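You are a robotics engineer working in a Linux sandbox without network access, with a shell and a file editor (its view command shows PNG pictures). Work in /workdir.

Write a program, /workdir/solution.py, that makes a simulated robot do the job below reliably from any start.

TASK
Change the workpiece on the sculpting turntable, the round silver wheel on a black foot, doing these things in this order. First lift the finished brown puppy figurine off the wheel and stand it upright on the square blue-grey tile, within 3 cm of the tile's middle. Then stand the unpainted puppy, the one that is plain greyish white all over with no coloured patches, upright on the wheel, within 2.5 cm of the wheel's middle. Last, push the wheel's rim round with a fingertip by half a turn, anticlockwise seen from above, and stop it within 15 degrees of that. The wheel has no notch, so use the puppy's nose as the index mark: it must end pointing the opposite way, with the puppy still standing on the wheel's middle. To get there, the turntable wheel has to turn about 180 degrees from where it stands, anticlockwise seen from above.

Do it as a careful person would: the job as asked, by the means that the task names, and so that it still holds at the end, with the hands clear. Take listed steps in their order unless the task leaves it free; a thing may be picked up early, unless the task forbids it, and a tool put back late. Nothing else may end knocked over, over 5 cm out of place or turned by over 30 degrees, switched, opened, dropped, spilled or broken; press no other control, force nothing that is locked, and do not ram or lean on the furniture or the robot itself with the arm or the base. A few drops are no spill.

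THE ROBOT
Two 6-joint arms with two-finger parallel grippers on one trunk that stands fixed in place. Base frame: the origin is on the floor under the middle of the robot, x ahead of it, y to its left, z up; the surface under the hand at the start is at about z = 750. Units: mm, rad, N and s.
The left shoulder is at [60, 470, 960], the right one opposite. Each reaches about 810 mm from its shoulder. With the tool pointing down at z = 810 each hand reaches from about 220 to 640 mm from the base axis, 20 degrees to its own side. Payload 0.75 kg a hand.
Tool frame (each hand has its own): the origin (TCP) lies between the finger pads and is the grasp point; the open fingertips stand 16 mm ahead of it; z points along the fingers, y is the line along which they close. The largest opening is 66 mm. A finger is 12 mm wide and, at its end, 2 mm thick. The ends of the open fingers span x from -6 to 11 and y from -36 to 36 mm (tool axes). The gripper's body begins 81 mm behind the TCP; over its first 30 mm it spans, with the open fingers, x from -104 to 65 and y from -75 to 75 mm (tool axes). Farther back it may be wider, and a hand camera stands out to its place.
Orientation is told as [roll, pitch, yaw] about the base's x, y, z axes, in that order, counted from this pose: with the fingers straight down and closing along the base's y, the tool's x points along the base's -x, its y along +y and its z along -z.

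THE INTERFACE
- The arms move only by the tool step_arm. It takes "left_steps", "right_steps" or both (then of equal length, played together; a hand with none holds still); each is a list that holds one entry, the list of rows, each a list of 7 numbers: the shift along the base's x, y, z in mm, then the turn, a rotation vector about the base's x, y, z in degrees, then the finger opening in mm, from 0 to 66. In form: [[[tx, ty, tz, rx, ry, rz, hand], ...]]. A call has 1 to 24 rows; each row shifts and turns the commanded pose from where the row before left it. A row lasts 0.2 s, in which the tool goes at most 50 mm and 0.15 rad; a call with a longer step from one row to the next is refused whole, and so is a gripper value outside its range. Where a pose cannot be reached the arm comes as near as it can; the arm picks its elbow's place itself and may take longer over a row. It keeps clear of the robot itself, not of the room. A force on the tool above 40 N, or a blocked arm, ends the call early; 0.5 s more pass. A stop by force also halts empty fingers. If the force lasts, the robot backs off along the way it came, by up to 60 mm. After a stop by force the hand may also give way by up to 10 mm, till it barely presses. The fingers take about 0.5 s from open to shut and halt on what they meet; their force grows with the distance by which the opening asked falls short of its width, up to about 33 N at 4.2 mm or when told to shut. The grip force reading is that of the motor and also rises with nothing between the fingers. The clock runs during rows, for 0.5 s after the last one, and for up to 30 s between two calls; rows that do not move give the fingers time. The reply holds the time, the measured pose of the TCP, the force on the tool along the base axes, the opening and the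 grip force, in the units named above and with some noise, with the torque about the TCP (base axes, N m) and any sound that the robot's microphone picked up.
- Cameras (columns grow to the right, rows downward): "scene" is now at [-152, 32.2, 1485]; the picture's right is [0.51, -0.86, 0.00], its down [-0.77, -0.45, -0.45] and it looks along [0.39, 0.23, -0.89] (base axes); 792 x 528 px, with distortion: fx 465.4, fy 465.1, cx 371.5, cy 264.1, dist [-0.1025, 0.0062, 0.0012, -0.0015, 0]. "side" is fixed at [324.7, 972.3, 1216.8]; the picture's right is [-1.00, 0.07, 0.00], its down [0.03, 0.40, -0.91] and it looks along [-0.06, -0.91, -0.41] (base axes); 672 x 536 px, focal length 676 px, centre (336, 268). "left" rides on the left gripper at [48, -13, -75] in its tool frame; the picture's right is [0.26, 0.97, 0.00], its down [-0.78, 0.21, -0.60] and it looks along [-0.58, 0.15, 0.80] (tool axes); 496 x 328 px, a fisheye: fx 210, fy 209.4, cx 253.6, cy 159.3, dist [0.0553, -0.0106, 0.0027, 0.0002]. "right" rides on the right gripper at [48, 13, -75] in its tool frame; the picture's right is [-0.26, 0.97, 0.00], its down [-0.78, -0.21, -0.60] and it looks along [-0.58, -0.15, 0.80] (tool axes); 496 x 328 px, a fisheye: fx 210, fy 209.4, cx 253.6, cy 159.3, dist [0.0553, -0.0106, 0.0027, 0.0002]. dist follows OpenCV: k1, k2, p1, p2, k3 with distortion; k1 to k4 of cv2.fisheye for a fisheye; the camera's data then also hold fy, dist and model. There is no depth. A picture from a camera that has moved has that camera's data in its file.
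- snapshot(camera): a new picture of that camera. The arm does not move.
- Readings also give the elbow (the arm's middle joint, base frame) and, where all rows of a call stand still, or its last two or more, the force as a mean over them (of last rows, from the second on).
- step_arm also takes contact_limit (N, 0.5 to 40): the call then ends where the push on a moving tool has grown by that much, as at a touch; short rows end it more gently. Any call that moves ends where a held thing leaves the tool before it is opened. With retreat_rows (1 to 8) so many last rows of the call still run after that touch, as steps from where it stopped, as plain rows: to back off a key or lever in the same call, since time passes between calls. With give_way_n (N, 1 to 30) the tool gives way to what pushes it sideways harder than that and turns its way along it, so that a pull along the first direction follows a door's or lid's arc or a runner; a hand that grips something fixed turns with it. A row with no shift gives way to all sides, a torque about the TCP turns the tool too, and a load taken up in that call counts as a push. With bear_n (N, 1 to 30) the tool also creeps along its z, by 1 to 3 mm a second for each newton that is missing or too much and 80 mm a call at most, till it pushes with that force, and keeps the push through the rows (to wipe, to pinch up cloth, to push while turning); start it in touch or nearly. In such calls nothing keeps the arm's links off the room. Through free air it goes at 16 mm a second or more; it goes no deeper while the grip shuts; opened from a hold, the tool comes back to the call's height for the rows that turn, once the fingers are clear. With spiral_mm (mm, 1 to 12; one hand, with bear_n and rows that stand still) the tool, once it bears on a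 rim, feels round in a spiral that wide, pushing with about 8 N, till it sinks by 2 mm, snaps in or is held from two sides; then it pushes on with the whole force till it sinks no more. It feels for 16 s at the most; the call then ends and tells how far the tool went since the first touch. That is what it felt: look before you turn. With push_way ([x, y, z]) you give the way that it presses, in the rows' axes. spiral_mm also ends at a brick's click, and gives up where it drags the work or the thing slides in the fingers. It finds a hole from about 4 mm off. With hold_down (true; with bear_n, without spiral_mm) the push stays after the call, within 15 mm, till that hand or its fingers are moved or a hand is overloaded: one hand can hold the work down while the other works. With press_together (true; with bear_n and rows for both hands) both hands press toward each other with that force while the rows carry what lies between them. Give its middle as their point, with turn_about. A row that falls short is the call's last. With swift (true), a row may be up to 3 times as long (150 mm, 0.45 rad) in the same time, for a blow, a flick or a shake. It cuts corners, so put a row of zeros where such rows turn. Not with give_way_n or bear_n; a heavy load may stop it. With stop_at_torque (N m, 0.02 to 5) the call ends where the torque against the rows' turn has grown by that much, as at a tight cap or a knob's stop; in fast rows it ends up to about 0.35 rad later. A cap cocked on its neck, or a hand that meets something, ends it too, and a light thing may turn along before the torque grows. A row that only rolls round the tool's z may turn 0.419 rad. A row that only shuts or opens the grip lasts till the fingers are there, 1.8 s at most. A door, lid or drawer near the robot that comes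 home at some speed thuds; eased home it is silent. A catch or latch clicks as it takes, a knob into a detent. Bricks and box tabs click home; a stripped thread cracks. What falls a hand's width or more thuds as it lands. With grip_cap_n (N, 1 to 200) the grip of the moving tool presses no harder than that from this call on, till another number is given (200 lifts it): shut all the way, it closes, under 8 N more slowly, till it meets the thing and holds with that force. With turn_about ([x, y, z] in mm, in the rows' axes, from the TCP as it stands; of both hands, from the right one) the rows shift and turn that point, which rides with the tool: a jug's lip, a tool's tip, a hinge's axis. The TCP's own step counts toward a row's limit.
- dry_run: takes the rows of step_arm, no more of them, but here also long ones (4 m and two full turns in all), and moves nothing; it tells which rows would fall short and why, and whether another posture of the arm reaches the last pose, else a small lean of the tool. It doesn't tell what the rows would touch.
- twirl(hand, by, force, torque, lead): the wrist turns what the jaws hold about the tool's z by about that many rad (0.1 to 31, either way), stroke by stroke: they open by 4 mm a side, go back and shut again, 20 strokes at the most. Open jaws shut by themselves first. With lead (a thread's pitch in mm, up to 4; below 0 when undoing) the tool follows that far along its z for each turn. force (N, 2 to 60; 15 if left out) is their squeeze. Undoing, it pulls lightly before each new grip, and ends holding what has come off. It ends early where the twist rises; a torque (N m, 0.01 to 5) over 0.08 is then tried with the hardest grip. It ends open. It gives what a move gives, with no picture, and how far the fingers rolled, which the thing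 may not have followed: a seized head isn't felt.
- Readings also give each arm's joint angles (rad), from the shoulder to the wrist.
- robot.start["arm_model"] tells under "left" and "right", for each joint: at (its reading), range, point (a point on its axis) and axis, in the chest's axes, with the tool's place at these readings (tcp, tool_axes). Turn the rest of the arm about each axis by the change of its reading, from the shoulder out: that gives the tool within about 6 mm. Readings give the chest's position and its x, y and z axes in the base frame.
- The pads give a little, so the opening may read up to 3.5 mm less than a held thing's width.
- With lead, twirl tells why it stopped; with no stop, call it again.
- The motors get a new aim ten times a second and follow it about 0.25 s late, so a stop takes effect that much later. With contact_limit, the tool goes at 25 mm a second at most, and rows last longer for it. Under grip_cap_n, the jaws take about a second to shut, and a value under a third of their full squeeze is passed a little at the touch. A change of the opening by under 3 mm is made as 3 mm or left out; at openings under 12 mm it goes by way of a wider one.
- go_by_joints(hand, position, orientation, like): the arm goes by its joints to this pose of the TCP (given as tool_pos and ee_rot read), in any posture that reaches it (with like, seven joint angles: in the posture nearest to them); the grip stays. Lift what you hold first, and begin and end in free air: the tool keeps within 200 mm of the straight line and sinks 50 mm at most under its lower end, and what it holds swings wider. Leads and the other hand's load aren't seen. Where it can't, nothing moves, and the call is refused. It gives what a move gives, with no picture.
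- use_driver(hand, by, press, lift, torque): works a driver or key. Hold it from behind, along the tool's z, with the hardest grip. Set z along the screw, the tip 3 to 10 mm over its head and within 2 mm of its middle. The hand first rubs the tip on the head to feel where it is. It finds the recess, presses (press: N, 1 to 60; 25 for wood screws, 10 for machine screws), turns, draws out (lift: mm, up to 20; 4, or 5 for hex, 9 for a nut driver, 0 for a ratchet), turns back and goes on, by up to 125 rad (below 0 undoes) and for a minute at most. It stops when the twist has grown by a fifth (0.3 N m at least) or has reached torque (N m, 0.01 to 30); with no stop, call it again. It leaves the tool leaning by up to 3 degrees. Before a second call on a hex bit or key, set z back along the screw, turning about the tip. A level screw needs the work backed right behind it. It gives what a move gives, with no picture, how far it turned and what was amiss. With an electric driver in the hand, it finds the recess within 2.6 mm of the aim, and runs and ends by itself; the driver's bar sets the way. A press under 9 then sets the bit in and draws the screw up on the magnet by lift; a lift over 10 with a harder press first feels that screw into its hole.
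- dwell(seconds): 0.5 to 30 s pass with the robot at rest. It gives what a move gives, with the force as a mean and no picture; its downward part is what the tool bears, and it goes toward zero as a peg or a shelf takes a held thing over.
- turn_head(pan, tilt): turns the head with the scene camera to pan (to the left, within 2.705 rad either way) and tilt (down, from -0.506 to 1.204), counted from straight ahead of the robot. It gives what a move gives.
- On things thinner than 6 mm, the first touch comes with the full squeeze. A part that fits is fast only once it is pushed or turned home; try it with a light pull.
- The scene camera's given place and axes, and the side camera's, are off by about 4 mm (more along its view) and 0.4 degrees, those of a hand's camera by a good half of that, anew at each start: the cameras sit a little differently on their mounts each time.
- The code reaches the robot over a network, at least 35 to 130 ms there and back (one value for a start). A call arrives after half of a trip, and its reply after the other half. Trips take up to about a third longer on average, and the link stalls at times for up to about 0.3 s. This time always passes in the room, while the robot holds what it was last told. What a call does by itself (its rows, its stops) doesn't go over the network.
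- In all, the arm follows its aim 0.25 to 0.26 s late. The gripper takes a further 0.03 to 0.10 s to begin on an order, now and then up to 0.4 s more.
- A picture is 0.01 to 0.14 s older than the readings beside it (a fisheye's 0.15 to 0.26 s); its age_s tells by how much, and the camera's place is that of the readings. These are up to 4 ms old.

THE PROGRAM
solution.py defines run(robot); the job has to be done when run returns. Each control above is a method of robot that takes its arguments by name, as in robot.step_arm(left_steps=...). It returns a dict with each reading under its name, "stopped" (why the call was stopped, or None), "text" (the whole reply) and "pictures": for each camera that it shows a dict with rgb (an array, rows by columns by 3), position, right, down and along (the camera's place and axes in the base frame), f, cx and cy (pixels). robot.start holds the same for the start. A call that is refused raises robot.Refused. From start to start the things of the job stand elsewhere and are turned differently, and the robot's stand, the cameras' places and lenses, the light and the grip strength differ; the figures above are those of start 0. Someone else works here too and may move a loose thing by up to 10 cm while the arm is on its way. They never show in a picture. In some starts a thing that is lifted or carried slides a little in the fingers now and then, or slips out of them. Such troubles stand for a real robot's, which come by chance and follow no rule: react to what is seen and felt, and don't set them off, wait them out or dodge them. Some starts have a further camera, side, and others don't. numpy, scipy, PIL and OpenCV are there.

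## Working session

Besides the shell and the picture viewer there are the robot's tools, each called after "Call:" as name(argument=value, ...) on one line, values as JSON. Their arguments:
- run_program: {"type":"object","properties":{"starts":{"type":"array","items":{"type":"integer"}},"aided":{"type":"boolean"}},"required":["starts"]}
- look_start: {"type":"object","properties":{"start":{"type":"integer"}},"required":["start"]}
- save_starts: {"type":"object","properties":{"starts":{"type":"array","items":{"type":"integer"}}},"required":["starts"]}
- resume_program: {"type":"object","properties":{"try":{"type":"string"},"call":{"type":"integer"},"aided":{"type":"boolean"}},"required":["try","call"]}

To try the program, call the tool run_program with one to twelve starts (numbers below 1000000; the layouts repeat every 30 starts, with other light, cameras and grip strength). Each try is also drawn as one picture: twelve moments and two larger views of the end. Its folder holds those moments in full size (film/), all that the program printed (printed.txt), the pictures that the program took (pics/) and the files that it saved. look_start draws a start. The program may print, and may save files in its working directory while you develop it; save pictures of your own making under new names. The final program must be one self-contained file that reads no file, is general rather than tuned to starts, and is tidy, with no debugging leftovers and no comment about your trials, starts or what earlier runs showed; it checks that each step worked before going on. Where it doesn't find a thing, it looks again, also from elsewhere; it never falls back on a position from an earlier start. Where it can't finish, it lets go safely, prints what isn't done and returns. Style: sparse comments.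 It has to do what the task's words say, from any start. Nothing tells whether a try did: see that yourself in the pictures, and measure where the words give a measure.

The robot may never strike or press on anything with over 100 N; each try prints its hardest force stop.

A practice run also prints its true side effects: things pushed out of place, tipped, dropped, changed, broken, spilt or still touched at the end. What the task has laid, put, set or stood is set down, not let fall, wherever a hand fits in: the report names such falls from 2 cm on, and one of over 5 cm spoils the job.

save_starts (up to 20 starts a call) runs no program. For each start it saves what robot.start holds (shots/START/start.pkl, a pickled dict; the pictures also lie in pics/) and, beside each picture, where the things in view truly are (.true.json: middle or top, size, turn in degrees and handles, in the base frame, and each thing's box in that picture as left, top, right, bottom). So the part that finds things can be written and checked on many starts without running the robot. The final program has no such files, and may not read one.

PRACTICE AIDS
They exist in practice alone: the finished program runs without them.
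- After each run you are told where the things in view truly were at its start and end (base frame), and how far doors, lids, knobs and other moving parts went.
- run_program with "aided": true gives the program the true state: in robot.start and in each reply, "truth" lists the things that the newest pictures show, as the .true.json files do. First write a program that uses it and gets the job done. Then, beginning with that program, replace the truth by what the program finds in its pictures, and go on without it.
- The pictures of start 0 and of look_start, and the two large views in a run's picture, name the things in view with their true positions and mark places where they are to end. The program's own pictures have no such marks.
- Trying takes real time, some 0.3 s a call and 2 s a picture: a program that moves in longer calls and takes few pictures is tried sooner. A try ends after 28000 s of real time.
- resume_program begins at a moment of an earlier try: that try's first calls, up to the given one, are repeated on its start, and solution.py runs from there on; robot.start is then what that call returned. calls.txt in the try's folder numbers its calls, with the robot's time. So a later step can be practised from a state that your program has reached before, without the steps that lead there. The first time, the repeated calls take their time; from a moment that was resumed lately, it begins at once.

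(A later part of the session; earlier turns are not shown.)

```bash
cd /workdir/runs; for s in 11 13; do echo "=== $s"; cat 015_start$s/debug.txt | cut -c1-260; done
```

```text
=== 11
[4] survey m 0.89..0.89(29) cpu 5 wheel err [2. 7. 0.] tile err [1. 4. 0.] spin 0.0 turned 0.0 
      b true [368.0, 50.0, 817.0] tilt 0 err [ 2.2  6.3 -0.4] dh 0.5 mytilt 0.0 
      u true [389.0, -74.0, 776.0] tilt 0 err [ 3.1  5.7 -0.4] dh -0.9 mytilt 0.0
[4] plan left [369.7  53.3 826.9] yaw -89 lean 0 54 cost 5 
[21] cal left 7 [-0.9 -0.  -0.5  0.6  2.4  1.9] [ 45.4 -11.6 -71.4] miss 0.9 wheel err [1.6 3.3 0. ] tile err [1. 4. 0.] spin 0.0 turned 0.0
[24] track 25 b m 0.24 true [356.0, 22.0, 817.0] tilt 0 err [-4.4 17.9 -0.4] dh -15.2 mytilt 0.0
[24]   ! pick Setback the brown puppy is not where it was
[24] >>> Looking again: the brown puppy is not where it was
[27] survey m 0.89..0.89(20) cpu 9 wheel err [2. 7. 0.] tile err [1. 4. 0.] spin 0.0 turned 0.0 
      b true [356.0, 22.0, 817.0] tilt 0 err [ 3.7  6.1 -0.4] dh 0.8 mytilt 0.0 
      u true [389.0, -74.0, 776.0] tilt 0 err [ 3.3  5.8 -0.4] dh -0.9 mytilt 0.0
[27] plan left [359.4  25.1 826.9] yaw -86 lean 0 54 cost 5 
[30] track 25 b m 0.89 true [356.0, 22.0, 817.0] tilt 0 err [ 2.   3.6 -0.4] dh 0.8 mytilt 0.0
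[30] plan left [357.7  22.6 826.9] yaw -86 lean 0 54 cost 2 
[33] track 8 b m 0.90 true [356.0, 22.0, 817.0] tilt 0 err [ 1.9  3.7 -0.4] dh 1.0 mytilt 0.0
[35] track 8 b m 0.82 true [356.0, 22.0, 817.0] tilt 0 err [ 2.2  3.7 -0.4] dh 1.3 mytilt 0.0
[36] picked head [ 2.9  0.8 -0.5] open 24.8 true [355.0, 23.0, 817.0] tilt 1 err [ 3.2  2.7 -0.4] dh 0.3 mytilt 0.0 spin -3.2
[39] hold b m 0.93 open 24.8 chg [-0.2  0.2 -2.  -0.7  0.  -0.8] head [ 2.7  0.8 -2.4] true [358.0, 18.0, 862.0] tilt 2 err [ 1.4  3.4 -0.5] dh 1.2 mytilt 1.2
[43] DROP b at [339.1 109.6 863. ] [328.0, 134.0, 765.0] 96
[43] >>> Looking again: dropped
[54] examine b [336. 126. 770.] 35 False true [328.0, 134.0, 765.0] tilt 96 err [  30.2 -108.3   51.6] dh -153.7 mytilt 0.0
[62] track 12 b m 0.72 true [328.0, 134.0, 765.0] tilt 96 err [-53.8  28.5   5.2] dh -113.8 mytilt 79.2
[62] track 12 b m 0.67 true [328.0, 134.0, 765.0] tilt 96 err [-51.1  28.1   2.3] dh -97.0 mytilt 88.2
[62] track 12 b m 0.50 true [328.0, 134.0, 765.0] tilt 96 err [-54.   24.1   2.2] dh -77.2 mytilt 90.7
[62] track 12 b m 0.00 None, true ([328.0, 134.0, 765.0], -112.0, 96)
[62] track 12 b m 0.69 true [328.0, 134.0, 765.0] tilt 96 err [-51.1  30.1   6.4] dh 83.2 mytilt 80.7
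[62] track 12 b m 0.00 None, true ([328.0, 134.0, 765.0], -112.0, 96)
[62] track 12 b m 0.00 None, true ([328.0, 134.0, 765.0], -112.0, 96)
[62] track 12 b m 0.23 true [328.0, 134.0, 765.0] tilt 96 err [-52.7  25.4   8. ] dh 140.6 mytilt 67.5
[62] track 12 b m 0.54 true [328.0, 134.0, 765.0] tilt 96 err [-55.5  25.    5.1] dh 128.7 mytilt 76.6
[62] examine b [288. 162. 770.] 35 True true [328.0, 134.0, 765.0] tilt 96 err [-53.8  28.5   5.2] dh -113.8 mytilt 79.2
[62] survey  cpu 74 wheel err [2. 7. 0.] tile err [1. 4. 0.] spin -3.8 turned 0.0 
      b true [328.0, 134.0, 765.0] tilt 96 err [-53.8  28.5   5.2] dh -113.8 mytilt 79.2 
      u true [389.0, -74.0, 776.0] tilt 0 err [ 3.3  5.7 -0.4] dh -0.6 mytilt 0.0
[62] plan left [281.5 159.5 773.4] yaw 158 lean 30 65 cost 76 
[67] track 25 b m 0.51 true [328.0, 134.0, 765.0] tilt 96 err [-38.7  25.7   5. ] dh -121.2 mytilt 79.9
[67]   ! pick Setback the brown puppy is not where it was
[67] >>> Looking again: the brown puppy is not where it was
[85] track 12 b m 0.45 true [328.0, 134.0, 765.0] tilt 96 err [-2.2  4.3  5.4] dh 101.0 mytilt 90.1
[85] track 12 b m 0.59 true [328.0, 134.0, 765.0] tilt 96 err [0.5 5.2 6.5] dh 122.2 mytilt 105.7
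[85] track 12 b m 0.25 true [328.0, 134.0, 765.0] tilt 96 err [-3.6  3.7  5.3] dh 91.8 mytilt 84.8
[85] track 12 b m 0.43 true [328.0, 134.0, 765.0] tilt 96 err [-0.8  4.2  5.5] dh 117.1 mytilt 102.1
[85] track 12 b m 0.58 true [328.0, 134.0, 765.0] tilt 96 err [0.4 5.2 6.4] dh 125.0 mytilt 107.6
[85] track 12 b m 0.27 true [328.0, 134.0, 765.0] tilt 96 err [-4.7 -0.4  6.9] dh 112.0 mytilt 94.7
[85] track 12 b m 0.70 true [328.0, 134.0, 765.0] tilt 96 err [-0.5  3.1  3.1] dh -115.5 mytilt 96.1
[85] track 12 b m 0.74 true [328.0, 134.0, 765.0] tilt 96 err [0.1 3.3 3.3] dh -116.0 mytilt 97.7
[85] track 12 b m 0.68 true [328.0, 134.0, 765.0] tilt 96 err [-1.8  2.6  2.2] dh -77.0 mytilt 86.9
[85] examine b [332. 126. 770.] 35 True true [328.0, 134.0, 765.0] tilt 96 err [0.1 3.3 3.3] dh -116.0 mytilt 97.7
[85] survey  cpu 131 wheel err [2. 7. 0.] tile err [1. 4. 0.] spin -3.8 turned 0.0 
      b true [328.0, 134.0, 765.0] tilt 96 err [0.1 3.3 3.3] dh -116.0 mytilt 97.7 
      u true [389.0, -74.0, 776.0] tilt 0 err [ 2.9  5.5 -0.4] dh -0.5 mytilt 0.0
[85] plan left [319.5 140.7 771.3] yaw -22 lean 15 66 cost 119 RELAY
[89] track 25 b m 0.68 true [328.0, 134.0, 765.0] tilt 96 err [-1.3  3.7  2.6] dh -107.5 mytilt 94.0
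[89] plan left [318.1 141.2 771.3] yaw -22 lean 15 66 cost 107 RELAY
[94] track 8 b m 0.66 true [328.0, 134.0, 765.0] tilt 96 err [-2.   4.1  2.4] dh -103.8 mytilt 93.5
[97] track 8 b m 0.57 true [328.0, 134.0, 765.0] tilt 96 err [-3.2  4.2  2.5] dh -105.0 mytilt 94.2
[100] picked head [4.1 0.9 2.8] open 43.2 true [327.0, 132.0, 765.0] tilt 96 err [-2.2  6.2  2.5] dh -106.0 mytilt 94.2 spin -3.8
[101]    STOP stopped in row 6 (left hand): the held thing left the tool; the commanded pose is now the measured one
[103]   ! hold Setback the brown puppy is not in the hand
[103]   ! set_down Setback the brown puppy is not in the hand
[103] >>> Looking again: stopped in row 6 (left hand): the held thing left the tool; the commanded pose is now the measured one
[119] track 12 b m 0.74 true [306.0, 131.0, 765.0] tilt 96 err [0.1 3.5 3. ] dh -112.3 mytilt 95.6
[119] track 12 b m 0.83 true [306.0, 131.0, 765.0] tilt 96 err [1.1 3.6 2.8] dh -108.9 mytilt 95.3
[119] track 12 b m 0.80 true [306.0, 131.0, 765.0] tilt 96 err [-0.1  2.5  2.9] dh -110.4 mytilt 95.5
[119] track 12 b m 0.74 true [306.0, 131.0, 765.0] tilt 96 err [-0.1  3.3  2.9] dh -109.7 mytilt 95.9
[119] track 12 b m 0.83 true [306.0, 131.0, 765.0] tilt 96 err [1.1 3.5 2.7] dh -106.9 mytilt 94.7
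[119] track 12 b m 0.79 true [306.0, 131.0, 765.0] tilt 96 err [-0.1  2.5  3. ] dh -111.3 mytilt 95.7
[119] track 12 b m 0.00 true [306.0, 131.0, 765.0] tilt 96 err [-36.6  15.2  10.6] dh 3.6 mytilt 0.0
[119] track 12 b m 0.46 true [306.0, 131.0, 765.0] tilt 96 err [-23.5  22.2  10.6] dh -7.9 mytilt 0.0
[119] track 12 b m 0.58 true [306.0, 131.0, 765.0] tilt 96 err [-37.5  12.4  10.6] dh 1.8 mytilt 0.0
[119] track 12 b m 0.74 true [306.0, 131.0, 765.0] tilt 96 err [-0.   3.4  3.1] dh -112.6 mytilt 96.4
[119] track 12 b m 0.83 true [306.0, 131.0, 765.0] tilt 96 err [1.1 3.6 2.8] dh -108.7 mytilt 95.2
[119] track 12 b m 0.80 true [306.0, 131.0, 765.0] tilt 96 err [-0.1  2.5  2.9] dh -110.6 mytilt 95.5
[119] examine b [306. 124. 770.] 35 True true [306.0, 131.0, 765.0] tilt 96 err [1.1 3.6 2.8] dh -108.9 mytilt 95.3
[119] survey  cpu 183 wheel err [2.  6.5 0. ] tile err [1. 4. 0.] spin -13.1 turned 0.0 
      b true [306.0, 131.0, 765.0] tilt 96 err [1.1 3.6 2.8] dh -108.9 mytilt 95.3 
      u true [389.0, -74.0, 776.0] tilt 0 err [ 3.4  5.8 -0.4] dh -1.6 mytilt 0.0
[119] plan left [294.9 140.8 770.7] yaw 152 lean 10 66 cost 120 RELAY
[124] track 25 b m 0.61 true [306.0, 131.0, 765.0] tilt 96 err [1.9 1.9 3.5] dh -116.3 mytilt 98.8
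[124] plan left [295.8 139.3 770.7] yaw 151 lean 10 65 cost 131 RELAY
[126] track 8 b m 0.61 true [306.0, 131.0, 765.0] tilt 96 err [2.6 1.7 3.4] dh -115.9 mytilt 98.8
[129] track 8 b m 0.53 true [306.0, 131.0, 765.0] tilt 96 err [3.  1.9 3.5] dh -117.1 mytilt 98.8
[133] picked head [ 3.4 -1.   1.1] open 42.7 true [312.0, 134.0, 765.0] tilt 92 err [-3.  -1.1  3.5] dh -116.1 mytilt 98.8 spin -13.1
[136] hold b m 0.22 open 42.2 chg [0. 0. 0. 0. 0. 0.] head [ 3.4 -1.   1.1] true [321.0, 121.0, 865.0] tilt 58 err [0.3 3.2 7.6] dh -127.5 mytilt 102.4
[139] hold b m 0.19 open 41.4 chg [0. 0. 0. 0. 0. 0.] head [ 3.4 -1.   1.1] true [306.0, 347.0, 853.0] tilt 53 err [-3.7  2.2  5.7] dh -112.8 mytilt 98.7
[139] goal True wheel err [-1.  11.5  0. ] tile err [-1.  0.  0.] spin -11.2 turned 0.0
[142] hold b m 0.16 open 41.4 chg [0. 0. 0. 0. 0. 0.] head [ 3.4 -1.   1.1] true [302.0, 341.0, 789.0] tilt 52 err [-3.6  2.6  6.2] dh -111.4 mytilt 98.4
[153] touch [-0.3 -0.4] z [13.1 12.3  9.4  7.2  5.4  4.5  2.5  1.   0.3  0.2  0.1] Fz [ 6.6  5.5  8.4 15.4 19.2] spin -11.2
[158] set true [303.0, 342.0, 771.0] tilt 92 err [-3.1  2.4  3.5] dh -115.3 mytilt 98.8 spin -11.2
[176] track 12 b m 0.82 true [303.0, 342.0, 771.0] tilt 92 err [-3.5  3.6  3.3] dh 171.1 mytilt 95.2
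[176] track 12 b m 0.82 true [303.0, 342.0, 771.0] tilt 92 err [-3.3  4.   3. ] dh -156.7 mytilt 94.2
[176] track 12 b m 0.83 true [303.0, 342.0, 771.0] tilt 92 err [-3.4  2.5  1.3] dh 33.3 mytilt 87.5
[176] track 12 b m 0.83 true [303.0, 342.0, 771.0] tilt 92 err [-3.5  3.6  3.3] dh 165.3 mytilt 95.3
[176] track 12 b m 0.82 true [303.0, 342.0, 771.0] tilt 92 err [-3.3  4.   3. ] dh -165.3 mytilt 94.1
[176] track 12 b m 0.83 true [303.0, 342.0, 771.0] tilt 92 err [-3.6  2.5  1.3] dh 0.4 mytilt 87.2
[176] track 12 b m 0.37 true [303.0, 342.0, 771.0] tilt 92 err [-14.  -10.2  10.6] dh 176.8 mytilt 0.0
[176] track 12 b m 0.11 true [303.0, 342.0, 771.0] tilt 92 err [-18.2 -21.6  10.6] dh 176.9 mytilt 0.0
[176] track 12 b m 0.63 true [303.0, 342.0, 771.0] tilt 92 err [-14.6 -20.2  10.6] dh -180.0 mytilt 0.0
[176] track 12 b m 0.82 true [303.0, 342.0, 771.0] tilt 92 err [-3.5  3.6  3.4] dh 170.7 mytilt 95.9
[176] track 12 b m 0.82 true [303.0, 342.0, 771.0] tilt 92 err [-3.2  3.9  3.1] dh -163.7 mytilt 94.6
[176] track 12 b m 0.84 true [303.0, 342.0, 771.0] tilt 92 err [-3.5  2.2  0.8] dh -5.9 mytilt 85.1
[176] examine b [292. 350. 770.] 35 True true [303.0, 342.0, 771.0] tilt 92 err [-3.5  2.2  0.8] dh -5.9 mytilt 85.1
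[176] survey  cpu 227 wheel err [2. 7. 0.] tile err [1. 4. 0.] spin -11.2 turned 0.0 
      b true [303.0, 342.0, 771.0] tilt 92 err [-3.5  2.2  0.8] dh -5.9 mytilt 85.1 
      u true [389.0, -74.0, 776.0] tilt 0 err [ 2.8  5.9 -0.4] dh 0.4 mytilt 0.0
[176] plan left [299.7 330.7 771.4] yaw -89 lean -35 66 cost 52 
[180] track 25 b m 0.82 true [303.0, 342.0, 771.0] tilt 92 err [-2.9  2.5  1.9] dh 75.7 mytilt 89.5
[180] plan left [300.6 333.3 777.6] yaw 92 lean 45 66 cost 55 
[186] track 25 b m 0.73 true [303.0, 342.0, 771.0] tilt 92 err [-2.7 -0.5  1.9] dh 75.1 mytilt 89.6
[186] plan left [300.7 330.3 777.6] yaw 92 lean 45 66 cost 52 
[189] track 8 b m 0.75 true [303.0, 342.0, 771.0] tilt 92 err [-2.1 -1.3  1.9] dh 80.9 mytilt 89.6
[191] track 8 b m 0.57 true [303.0, 342.0, 771.0] tilt 92 err [-1.  -2.7  1.7] dh 62.3 mytilt 89.0
[194] picked head [ 2.3 -0.   1. ] open 43.8 true [306.0, 343.0, 771.0] tilt 92 err [-4.  -3.7  1.7] dh 60.3 mytilt 89.0 spin -11.2
[197] hold b m 0.85 open 43.8 chg [-4.1  0.7  6.1 -4.5 -3.   0.8] head [-1.4  0.3  7.4] true [316.0, 329.0, 862.0] tilt 88 err [-3.7  3.5  0.3] dh 27.4 mytilt 87.1
[202] hold b m 0.88 open 43.8 chg [ 0.1  0.2 -0.  -0.3  0.  -0.4] head [-1.3  0.4  7.4] true [305.0, 343.0, 841.0] tilt 1 err [-2.8  3.8 -0.1] dh 1.4 mytilt 0.3
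[202] goal True wheel err [2. 7. 0.] tile err [-3.  4.  0.] spin -11.2 turned 0.0
[204] hold b m 0.88 open 43.8 chg [ 0.   0.   0.   0.  -0.  -0.3] head [-1.3  0.5  7.4] true [301.0, 343.0, 803.0] tilt 1 err [-2.7  4.7  0. ] dh 2.2 mytilt 0.5
[221] touch [ 8.6 -6.6] z [ 12.2  11.7  10.7   8.8   7.1   5.    2.3   1.8   0.5  -0.1  -0.2  -0.6  -3.1  -9.6  -9.8 -12.1 -14.7] Fz [18.1  8.1 11.3 11.8  9.3] spin -11.2
[221]   ! set_down Setback the hand met no surface
[223]    STOP stopped in row 8 (left hand): the held thing left the tool; the commanded pose is now the measured one
[223]   ! set_down Setback stopped in row 8 (left hand): the held thing left the tool; the commanded pose is now the measured one
[223] >>> Looking again: the hand met no surface
[238] track 12 b m 0.75 true [453.0, 283.0, 765.0] tilt 87 err [-1.2  4.5  0. ] dh -80.1 mytilt 86.5
[238] track 12 b m 0.80 true [453.0, 283.0, 765.0] tilt 87 err [-1.3  4.5  0.2] dh -81.5 mytilt 87.2
[238] track 12 b m 0.80 true [453.0, 283.0, 765.0] tilt 87 err [-1.4  4.9  0.2] dh -81.9 mytilt 87.3
[238] track 12 b m 0.74 true [453.0, 283.0, 765.0] tilt 87 err [-1.1  4.5  0.1] dh -80.9 mytilt 86.9
[238] track 12 b m 0.80 true [453.0, 283.0, 765.0] tilt 87 err [-1.3  4.5  0.2] dh -81.5 mytilt 87.2
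[238] track 12 b m 0.80 true [453.0, 283.0, 765.0] tilt 87 err [-1.3  4.9  0.2] dh -82.5 mytilt 87.5
[238] track 12 b m 0.74 true [453.0, 283.0, 765.0] tilt 87 err [-1.1  4.5  0.1] dh -80.6 mytilt 86.7
[238] track 12 b m 0.80 true [453.0, 283.0, 765.0] tilt 87 err [-1.3  4.5  0.2] dh -81.2 mytilt 87.0
[238] track 12 b m 0.80 true [453.0, 283.0, 765.0] tilt 87 err [-1.4  4.9  0.2] dh -82.3 mytilt 87.3
[238] examine b [454. 284. 770.] 35 True true [453.0, 283.0, 765.0] tilt 87 err [-1.3  4.5  0.2] dh -81.5 mytilt 87.2
[238] survey  cpu 267 wheel err [2. 7. 0.] tile err [1. 4. 0.] spin -11.2 turned 0.0 
      b true [453.0, 283.0, 765.0] tilt 87 err [-1.3  4.5  0.2] dh -81.5 mytilt 87.2 
      u true [389.0, -74.0, 776.0] tilt 0 err [ 2.6  5.7 -0.4] dh 0.0 mytilt 0.0
[238] plan left [443.2 289.6 770.1] yaw -12 lean 5 65 cost 93 RELAY
[242] track 25 b m 0.79 true [453.0, 283.0, 765.0] tilt 87 err [-1.2  5.4  0.1] dh -80.6 mytilt 86.7
[242] plan left [443.4 290.6 770.1] yaw -13 lean 5 65 cost 91 RELAY
[244] track 8 b m 0.81 true [453.0, 283.0, 765.0] tilt 87 err [-1.4  5.8  0.2] dh -78.1 mytilt 85.6
[248] track 8 b m 0.75 true [453.0, 283.0, 765.0] tilt 87 err [-1.8  5.9  0.6] dh -75.8 mytilt 84.6
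[254]    STOP stopped in row 1 (left hand): the held thing left the tool; the commanded pose is now the measured one
[254]   ! pick Setback stopped in row 1 (left hand): the held thing left the tool; the commanded pose is now the measured one
[254] >>> Looking again: stopped in row 1 (left hand): the held thing left the tool; the commanded pose is now the measured one
[255]    STOP stopped in row 6 (left hand): the held thing left the tool; the commanded pose is now the measured one
[255]   ! survey Setback stopped in row 6 (left hand): the held thing left the tool; the commanded pose is now the measured one
[255] >>> Looking again: stopped in row 6 (left hand): the held thing left the tool; the commanded pose is now the measured one
[270] track 12 b m 0.70 true [420.0, 170.0, 765.0] tilt 87 err [-0.1  4.   0. ] dh -80.6 mytilt 86.6
[270] track 12 b m 0.70 true [420.0, 170.0, 765.0] tilt 87 err [-0.3  3.7  0.2] dh -79.4 mytilt 85.6
[270] track 12 b m 0.74 true [420.0, 170.0, 765.0] tilt 87 err [-0.2  3.9  0.2] dh -82.3 mytilt 87.4
[270] track 12 b m 0.70 true [420.0, 170.0, 765.0] tilt 87 err [-0.1  4.   0.1] dh -80.9 mytilt 86.7
[270] track 12 b m 0.71 true [420.0, 170.0, 765.0] tilt 87 err [-0.3  3.7  0.2] dh -79.6 mytilt 85.7
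[270] track 12 b m 0.74 true [420.0, 170.0, 765.0] tilt 87 err [-0.2  3.9  0.2] dh -82.1 mytilt 87.3
[270] track 12 b m 0.70 true [420.0, 170.0, 765.0] tilt 87 err [-0.1  4.   0.1] dh -81.1 mytilt 86.9
[270] track 12 b m 0.71 true [420.0, 170.0, 765.0] tilt 87 err [-0.3  3.7  0.2] dh -79.6 mytilt 85.7
[270] track 12 b m 0.74 true [420.0, 170.0, 765.0] tilt 87 err [-0.2  3.9  0.2] dh -82.3 mytilt 87.4
[270] examine b [420. 168. 770.] 35 True true [420.0, 170.0, 765.0] tilt 87 err [-0.2  3.9  0.2] dh -82.1 mytilt 87.3
[270] survey  cpu 301 wheel err [2. 7. 0.] tile err [1. 4. 0.] spin -11.2 turned 0.0 
      b true [420.0, 170.0, 765.0] tilt 87 err [-0.2  3.9  0.2] dh -82.1 mytilt 87.3 
      u true [389.0, -74.0, 776.0] tilt 0 err [ 3.2  5.9 -0.4] dh -1.0 mytilt 0.0
[270] plan left [407.6 178.2 771.9] yaw -18 lean 40 65 cost 78 
[274] track 25 b m 0.74 true [420.0, 170.0, 765.0] tilt 87 err [-0.3  4.2  0.1] dh -79.4 mytilt 86.1
[274] plan left [407.7 178.4 771.9] yaw -18 lean 40 65 cost 73 
[276] track 8 b m 0.73 true [420.0, 170.0, 765.0] tilt 87 err [-1.3  4.9  0.4] dh -78.2 mytilt 85.4
[278] track 8 b m 0.65 true [420.0, 170.0, 765.0] tilt 87 err [-2.9  5.3  0.8] dh -76.4 mytilt 84.2
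[280]    STOP stopped in row 3 (left hand): the held thing left the tool; the commanded pose is now the measured one
[280]   ! pick Setback stopped in row 3 (left hand): the held thing left the tool; the commanded pose is now the measured one
[280] >>> Looking again: stopped in row 3 (left hand): the held thing left the tool; the commanded pose is now the measured one
[291] examine b [344. 258. 770.] 35 False true [347.0, 264.0, 765.0] tilt 87 err [ 70.1 -88.7   0.8] dh 122.6 mytilt 84.2
[312] cal right 7 [ 0.4 -0.4  0.3 -0.1 -0.9 -1.2] [ 47.   12.3 -70.4] miss 0.7 wheel err [-0.3  1.5  0. ] tile err [1. 4. 0.] spin -11.2 turned 0.0
[315] examine b [350. -20. 770.] 35 False true [347.0, 264.0, 765.0] tilt 87 err [ 70.1 -88.7   0.8] dh 122.6 mytilt 84.2
[319] examine b [338. 112. 770.] 35 False true [347.0, 264.0, 765.0] tilt 87 err [ 70.1 -88.7   0.8] dh 122.6 mytilt 84.2
[319]   ! examine ValueError operands could not be broadcast together with shapes (2,) (3,) 
[319]   ! survey ValueError operands could not be broadcast together with shapes (2,) (3,) 
[319] >>> Traceback (most recent call last):
  File "solution.py", line 1210, in run
    try: _run(Spy(robot))
         ~~~~^^^^^^^^^^^^
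  File "solution.py", line 1143, in run
    Job(robot).run()
    ~~~~~~~~~~~~~~^^
  File "solution.py", line 1131, in run
    self.survey()
    ~~~~~~~~~~~^^
  File "solution.py", line 1174, in g
    try: r = f(*a, **k)
             ~^^^^^^^^^
  File "solution.py", line 822, in survey
    if not any(self.examine(puppy, *place) for place in places):
           ~~~^^^^^^^^^^^^^^^^^^^^^^^^^^^^^^^^^^^^^^^^^^^^^^^^^
  File "solution.py", line 822, in <genexpr>
    if not any(self.examine(puppy, *place) for place in places):
               ~~~~~~~~~~~~^^^^^^^^^^^^^^^
  File "solution.py", line 1174, in g
    try: r = f(*a, **k)
             ~^^^^^^^^^
  File "solution.py", line 854, in examine
    pictures.append(self.look_at(place, yaw))
                    ~~~~~~~~~~~~^^^^^^^^^^^^
  File "solution.py", line 796, in look_at
    arm.travel(Pose(np.r_[place[:2], CLUTTER_Z], leaning(arm.outward(place) + yaw, 15)).backed(10), tolerance=12)
                                                         ~~~~~~~~~~~^^^^^^^
  File "solution.py", line 584, in outward
    return bearing(point - self.shoulder)
                   ~~~~~~^~~~~~~~~~~~~~~
ValueError: operands could not be broadcast together with shapes (2,) (3,) 

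[319] cpu 321
=== 13
[4] survey m 0.82..0.82(30) cpu 5 wheel err [ -1.  -12.5   0. ] tile err [ -2. -14.   0.] spin 0.0 turned 0.0 
      b true [368.0, -100.0, 817.0] tilt 0 err [  0.2 -10.9  -0.4] dh -0.2 mytilt 0.0 
      u true [413.0, -302.0, 776.0] tilt 0 err [  0.4 -10.3  -0.4] dh 1.0 mytilt 0.0
[4] plan right [ 367.7 -107.8  827.7] yaw 89 lean 15 54 cost 2 
[21] cal right 7 [-0.6 -0.4  0.2  0.7 -1.1  2.2] [ 45.1  10.7 -74.7] miss 3.6 wheel err [ 6.5 -1.   0. ] tile err [ -2. -14.   0.] spin 0.0 turned 0.0
[24] track 25 b m 0.86 true [368.0, -100.0, 817.0] tilt 0 err [ 6.2 -1.  -0.4] dh -1.0 mytilt 0.0
[24] plan right [373.8 -97.8 827.7] yaw 89 lean 15 54 cost -1 
[27] track 8 b m 0.81 true [368.0, -100.0, 817.0] tilt 0 err [ 5.9 -0.6 -0.4] dh -1.0 mytilt 0.0
[29] track 8 b m 0.84 true [368.0, -100.0, 817.0] tilt 0 err [ 5.7 -0.3 -0.4] dh -0.2 mytilt 0.0
[30] picked head [ 3.1 -0.2  0.1] open 25.3 true [368.0, -100.0, 817.0] tilt 0 err [ 5.7 -0.3 -0.4] dh -0.2 mytilt 0.0 spin -0.1
[33] hold b m 0.94 open 25.3 chg [ 0.7 -0.6 -0.6 -0.   0.3 -0.1] head [ 3.8 -0.8 -0.5] true [373.0, -95.0, 856.0] tilt 2 err [ 5.8 -0.3  0.3] dh 0.3 mytilt 2.0
[37] DROP b at [363.7 -81.4 873. ] [317.0, 72.0, 769.0] 85
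[37] >>> Looking again: dropped
[67] cal left 7 [ 0.8 -0.3  0.6 -1.1 -0.8 -1.2] [ 49.5 -10.4 -71.8] miss 0.8 wheel err [-4.3 -2.4  0. ] tile err [ -2. -14.   0.] spin -0.2 turned 0.0
[75] track 12 b m 0.59 true [317.0, 72.0, 769.0] tilt 85 err [ 23.2 -49.1   5.1] dh -90.5 mytilt 109.7
[75] track 12 b m 0.00 None, true ([317.0, 72.0, 769.0], -160.0, 85)
[75] track 12 b m 0.00 None, true ([317.0, 72.0, 769.0], -160.0, 85)
[75] track 12 b m 0.00 None, true ([317.0, 72.0, 769.0], -160.0, 85)
[75] track 12 b m 0.63 true [317.0, 72.0, 769.0] tilt 85 err [ 22.8 -51.   -0.6] dh -101.6 mytilt 101.9
[75] track 12 b m 0.41 true [317.0, 72.0, 769.0] tilt 85 err [ 27.8 -44.6   0.6] dh -77.8 mytilt 95.8
[75] track 12 b m 0.00 None, true ([317.0, 72.0, 769.0], -160.0, 85)
[75] track 12 b m 0.33 true [317.0, 72.0, 769.0] tilt 85 err [ 13.  -54.8   5.4] dh -97.8 mytilt 104.8
[75] track 12 b m 0.58 true [317.0, 72.0, 769.0] tilt 85 err [ 10.5 -55.3   4.7] dh -108.4 mytilt 96.6
[75] examine b [326.  34. 770.] 35 False true [317.0, 72.0, 769.0] tilt 85 err [  56.7 -172.3   47.6] dh -110.2 mytilt 0.0
[77] examine b [296.  86. 770.] 35 False true [317.0, 72.0, 769.0] tilt 85 err [  56.7 -172.3   47.6] dh -110.2 mytilt 0.0
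[81] examine b [ 390. -126.  770.] 35 False true [317.0, 72.0, 769.0] tilt 85 err [  56.7 -172.3   47.6] dh -110.2 mytilt 0.0
[82]   ! examine ValueError operands could not be broadcast together with shapes (2,) (3,) 
[82]   ! survey ValueError operands could not be broadcast together with shapes (2,) (3,) 
[82] >>> Traceback (most recent call last):
  File "solution.py", line 1210, in run
    try: _run(Spy(robot))
         ~~~~^^^^^^^^^^^^
  File "solution.py", line 1143, in run
    Job(robot).run()
    ~~~~~~~~~~~~~~^^
  File "solution.py", line 1131, in run
    self.survey()
    ~~~~~~~~~~~^^
  File "solution.py", line 1174, in g
    try: r = f(*a, **k)
             ~^^^^^^^^^
  File "solution.py", line 822, in survey
    if not any(self.examine(puppy, *place) for place in places):
           ~~~^^^^^^^^^^^^^^^^^^^^^^^^^^^^^^^^^^^^^^^^^^^^^^^^^
  File "solution.py", line 822, in <genexpr>
    if not any(self.examine(puppy, *place) for place in places):
               ~~~~~~~~~~~~^^^^^^^^^^^^^^^
  File "solution.py", line 1174, in g
    try: r = f(*a, **k)
             ~^^^^^^^^^
  File "solution.py", line 854, in examine
    pictures.append(self.look_at(place, yaw))
                    ~~~~~~~~~~~~^^^^^^^^^^^^
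  File "solution.py", line 796, in look_at
    arm.travel(Pose(np.r_[place[:2], CLUTTER_Z], leaning(arm.outward(place) + yaw, 15)).backed(10), tolerance=12)
                                                         ~~~~~~~~~~~^^^^^^^
  File "solution.py", line 584, in outward
    return bearing(point - self.shoulder)
                   ~~~~~~^~~~~~~~~~~~~~~
ValueError: operands could not be broadcast together with shapes (2,) (3,) 

[82] cpu 46
```

```bash
cd /workdir; sed -n '/^PUPPY_PARTS/,/^]/p' solution.py; cat dev/mk.py; cat dev/vf.py; cat dev/sh.py; cat dev/t20.py; ls dev
```

```text
PUPPY_PARTS = [
    (-0.5, 0.0, 8.9, 15.1, 17.0, 14.8, 0, 0, 0.0),  # head
    (0.2, 0.0, -18.8, 10.7, 11.9, 15.4, 0, 0, 0.0),  # body
    (-0.9, 16.8, 10.0, 7.3, 4.8, 9.2, 27, 3, 0.0),  # ear
    (4.0, 19.7, 5.9, 4.3, 3.1, 3.4, 0, 0, 0.3),  # ear tip
    (10.1, 9.7, 7.6, 3.3, 4.4, 4.4, 0, 35, 0.4),  # cheek
    (14.2, 0.0, 12.3, 2.8, 3.2, 3.5, 0, 0, -0.9),  # nose
    (10.8, 5.7, 15.3, 1.4, 1.2, 2.1, 0, 0, -1.0),  # eye
    (-5.6, 4.6, 25.5, 2.7, 4.1, 3.1, 10, 0, -1.0),  # bow
    (7.6, 0.0, -12.9, 6.3, 6.7, 7.2, 0, 0, -0.6),  # heart
    (9.9, 8.8, -14.1, 4.9, 4.0, 7.6, -14, 0, 0.0),  # arm
    (6.1, 10.0, -23.7, 7.2, 6.2, 7.9, 0, -5, 0.0),  # foot
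    (-10.9, 0.0, -25.2, 3.8, 4.3, 3.3, 0, 0, 0.0),  # tail
]
import pickle,numpy as np,types,sys
NAMES='head body ear ear_tip cheek nose eye bow heart arm foot tail'.split()
def parts_text():
    t=np.array(pickle.load(open('/workdir/dev/parts.pkl','rb'))); t[:,2]-=28
    return '\n'.join('    ('+', '.join(('%.1f'%(v+0.0)) if j not in(6,7) else '%d'%round(v) for j,v in enumerate(r)).replace('-0.0','0.0')+'),  # '+n.replace('_',' ') for r,n in zip(t,NAMES))
def source(*files):
    return '\n\n'.join(open('/workdir/dev/'+f).read() for f in files).replace('#PARTS',parts_text())
def module(*files):
    m=types.ModuleType('S'); sys.modules['S']=m; exec(compile(source(*files),'S','exec'),m.__dict__); return m
import sys,lg,mk,ds,numpy as np,cv2
S=mk.module('see.py','act.py')
np.set_printoptions(precision=2,suppress=True,linewidth=220)
# vf.py run:start:call:puppy ...
ims=[]
for a in sys.argv[1:]:
    run,s,c,pp=a.split(':'); puppy=S.BROWN if pp=='b' else S.WHITE
    _,_,_,cam,d,T,P=[x for x in ds.pictures([int(run)],('scene','left','right'),[int(s)]) if x[2]==int(c)][0]
    p=ds.picture(S,d,P); t=T[puppy+' figurine']; c=np.array(t['centre'])+[0,0,2.4]
    m,q=max((S.fit_puppy(p,puppy,S.Pose(c+[dx,dy,0],S.turn('z',t['yaw']-90)),c[2]-28,True) for dx in (-4,0,4) for dy in (-4,0,4)),key=lambda f:f[0])
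    v=S.View(p,puppy,q.origin); l,A,r,z=v.explain(q); print(a,'%.2f'%m,q.origin-c,'%.1f'%S.wrap(q.heading-t['yaw']+90),l,'rms %.3f'%v.detail[z].std())
    rgb=p.sample(p.rgb,v.points)[0]; f=np.zeros_like(v.detail); f[z]=A@l
    g=lambda x:np.dstack([128+x*800]*3); R=lambda x:cv2.resize(np.float32(x),(240,240))
    ims.append(np.hstack([cv2.resize(p.rgb,(363,240),interpolation=cv2.INTER_AREA),R(rgb),R(g(v.detail)),R(g(f)),R(g((v.detail-f)*z))]))
lg.sheet(ims,1,'a.png')
import sys,lg,numpy as np
# sh.py RUN START cols zoom calls...
st,L=lg.load(sys.argv[1],sys.argv[2]); ims=[]
for c in map(int,sys.argv[5:]):
    n,_,k,r=L[c-1]; ims.append(r['pictures'][k['camera']]['rgb'])
lg.sheet(ims,int(sys.argv[3]),'a.png',float(sys.argv[4]))
import sys,lg,mk,numpy as np,pickle,time,glob,json
S=mk.module('see.py','act.py')
np.set_printoptions(precision=0,suppress=True,linewidth=220)
class R: pass
def layout(s):
    T={}
    for f in glob.glob(f'/workdir/shots/{s}/pics/*.true.json'):
        j=json.load(open(f))
        for t in (j if isinstance(j,list) else j['things']): T[t['name']]=t
    r=R(); r.start=pickle.load(open(f'/workdir/shots/{s}/start.pkl','rb')); j=S.Job(r)
    c=lambda n:np.array(T[n]['centre'],float)
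    j.wheel=np.r_[c('turntable wheel')[:2],791]; j.tile=np.r_[c('grey work tile')[:2],756]
    j.puppies={S.BROWN:S.set_on(j.wheel,S.turn('z',0)),S.WHITE:S.set_on(np.r_[c('unpainted puppy figurine')[:2],750],S.turn('z',T['unpainted puppy figurine']['yaw']-90))}
    return j
if __name__=='__main__':
  rng=np.random.default_rng(0); out=[]
  for s in range(20):
    j=layout(s); line=[]
    for puppy in (S.BROWN,S.WHITE):
        if puppy==S.WHITE: j.puppies[S.BROWN]=S.set_on(j.tile,np.eye(3))
        w=j.plan(puppy); line.append('%s %.0f |'%(w.arm.side[0],w.cost))
        a=j.puppies[puppy].origin; b=j.goal(puppy)
        for k in range(3):
            while True:
                p=a+rng.random()*(b-a)+np.r_[rng.normal(0,25,2),0]
                if not 62<S.apart(p,j.wheel)<90 and p[0]>215: break
            p[2]=j.level(p)
            j.puppies[puppy]=S.set_on(p,S.turn('zyz',[rng.choice([0,180,90,270]),95,rng.uniform(0,360)]))
            t=time.time()
            try: w=j.plan(puppy); line.append('%s%.0f'%('R'*(len(w.ends)==12),w.cost)); out.append(w.cost)
            except S.Unfinished: line.append('X(%d,%d,w%d,h%d)'%(p[0],p[1],S.apart(p,j.wheel),S.bearing(j.puppies[puppy].axes[:,2]))); out.append(1e3)
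    print(s,*line,'%.1fs'%(time.time()-t))
  print(np.percentile(out,[50,75,90]),np.mean(np.array(out)>999))
a.png
act.py
act_v1.py
act_v2.py
b.png
base.py
base2.py
base3.py
bench.py
benchn.py
benchs.py
build.py
c.png
cal.py
calpics.pkl
cam.py
dbg.py
drop.py
ds.py
ev.py
fing.pkl
fing.py
fit0.pkl
fit1.pkl
fit2.py
fit3.py
fitmodel.py
fits.pkl
fits.py
fr.py
fr2.py
fric.pkl
kin.py
lg.py
mk.py
mkset.py
model.py
obs.pkl
parts.pkl
parts0.pkl
parts1.pkl
pol.py
sc.py
see.py
see_old.py
see_v1.py
see_v2.py
set.pkl
sh.py
sheet.py
sm.py
t1.py
t10.py
t11.py
t12.py
t13.py
t14.py
t15.py
t16.py
t17.py
t18.py
t19.py
t2.py
t20.py
t21.py
t22.py
t23.py
t3.py
t4.py
t5.py
t6.py
t7.py
t8.py
t9.py
tr.py
v1.py
v2.py
vf.py
z2.py
zoom.py
```

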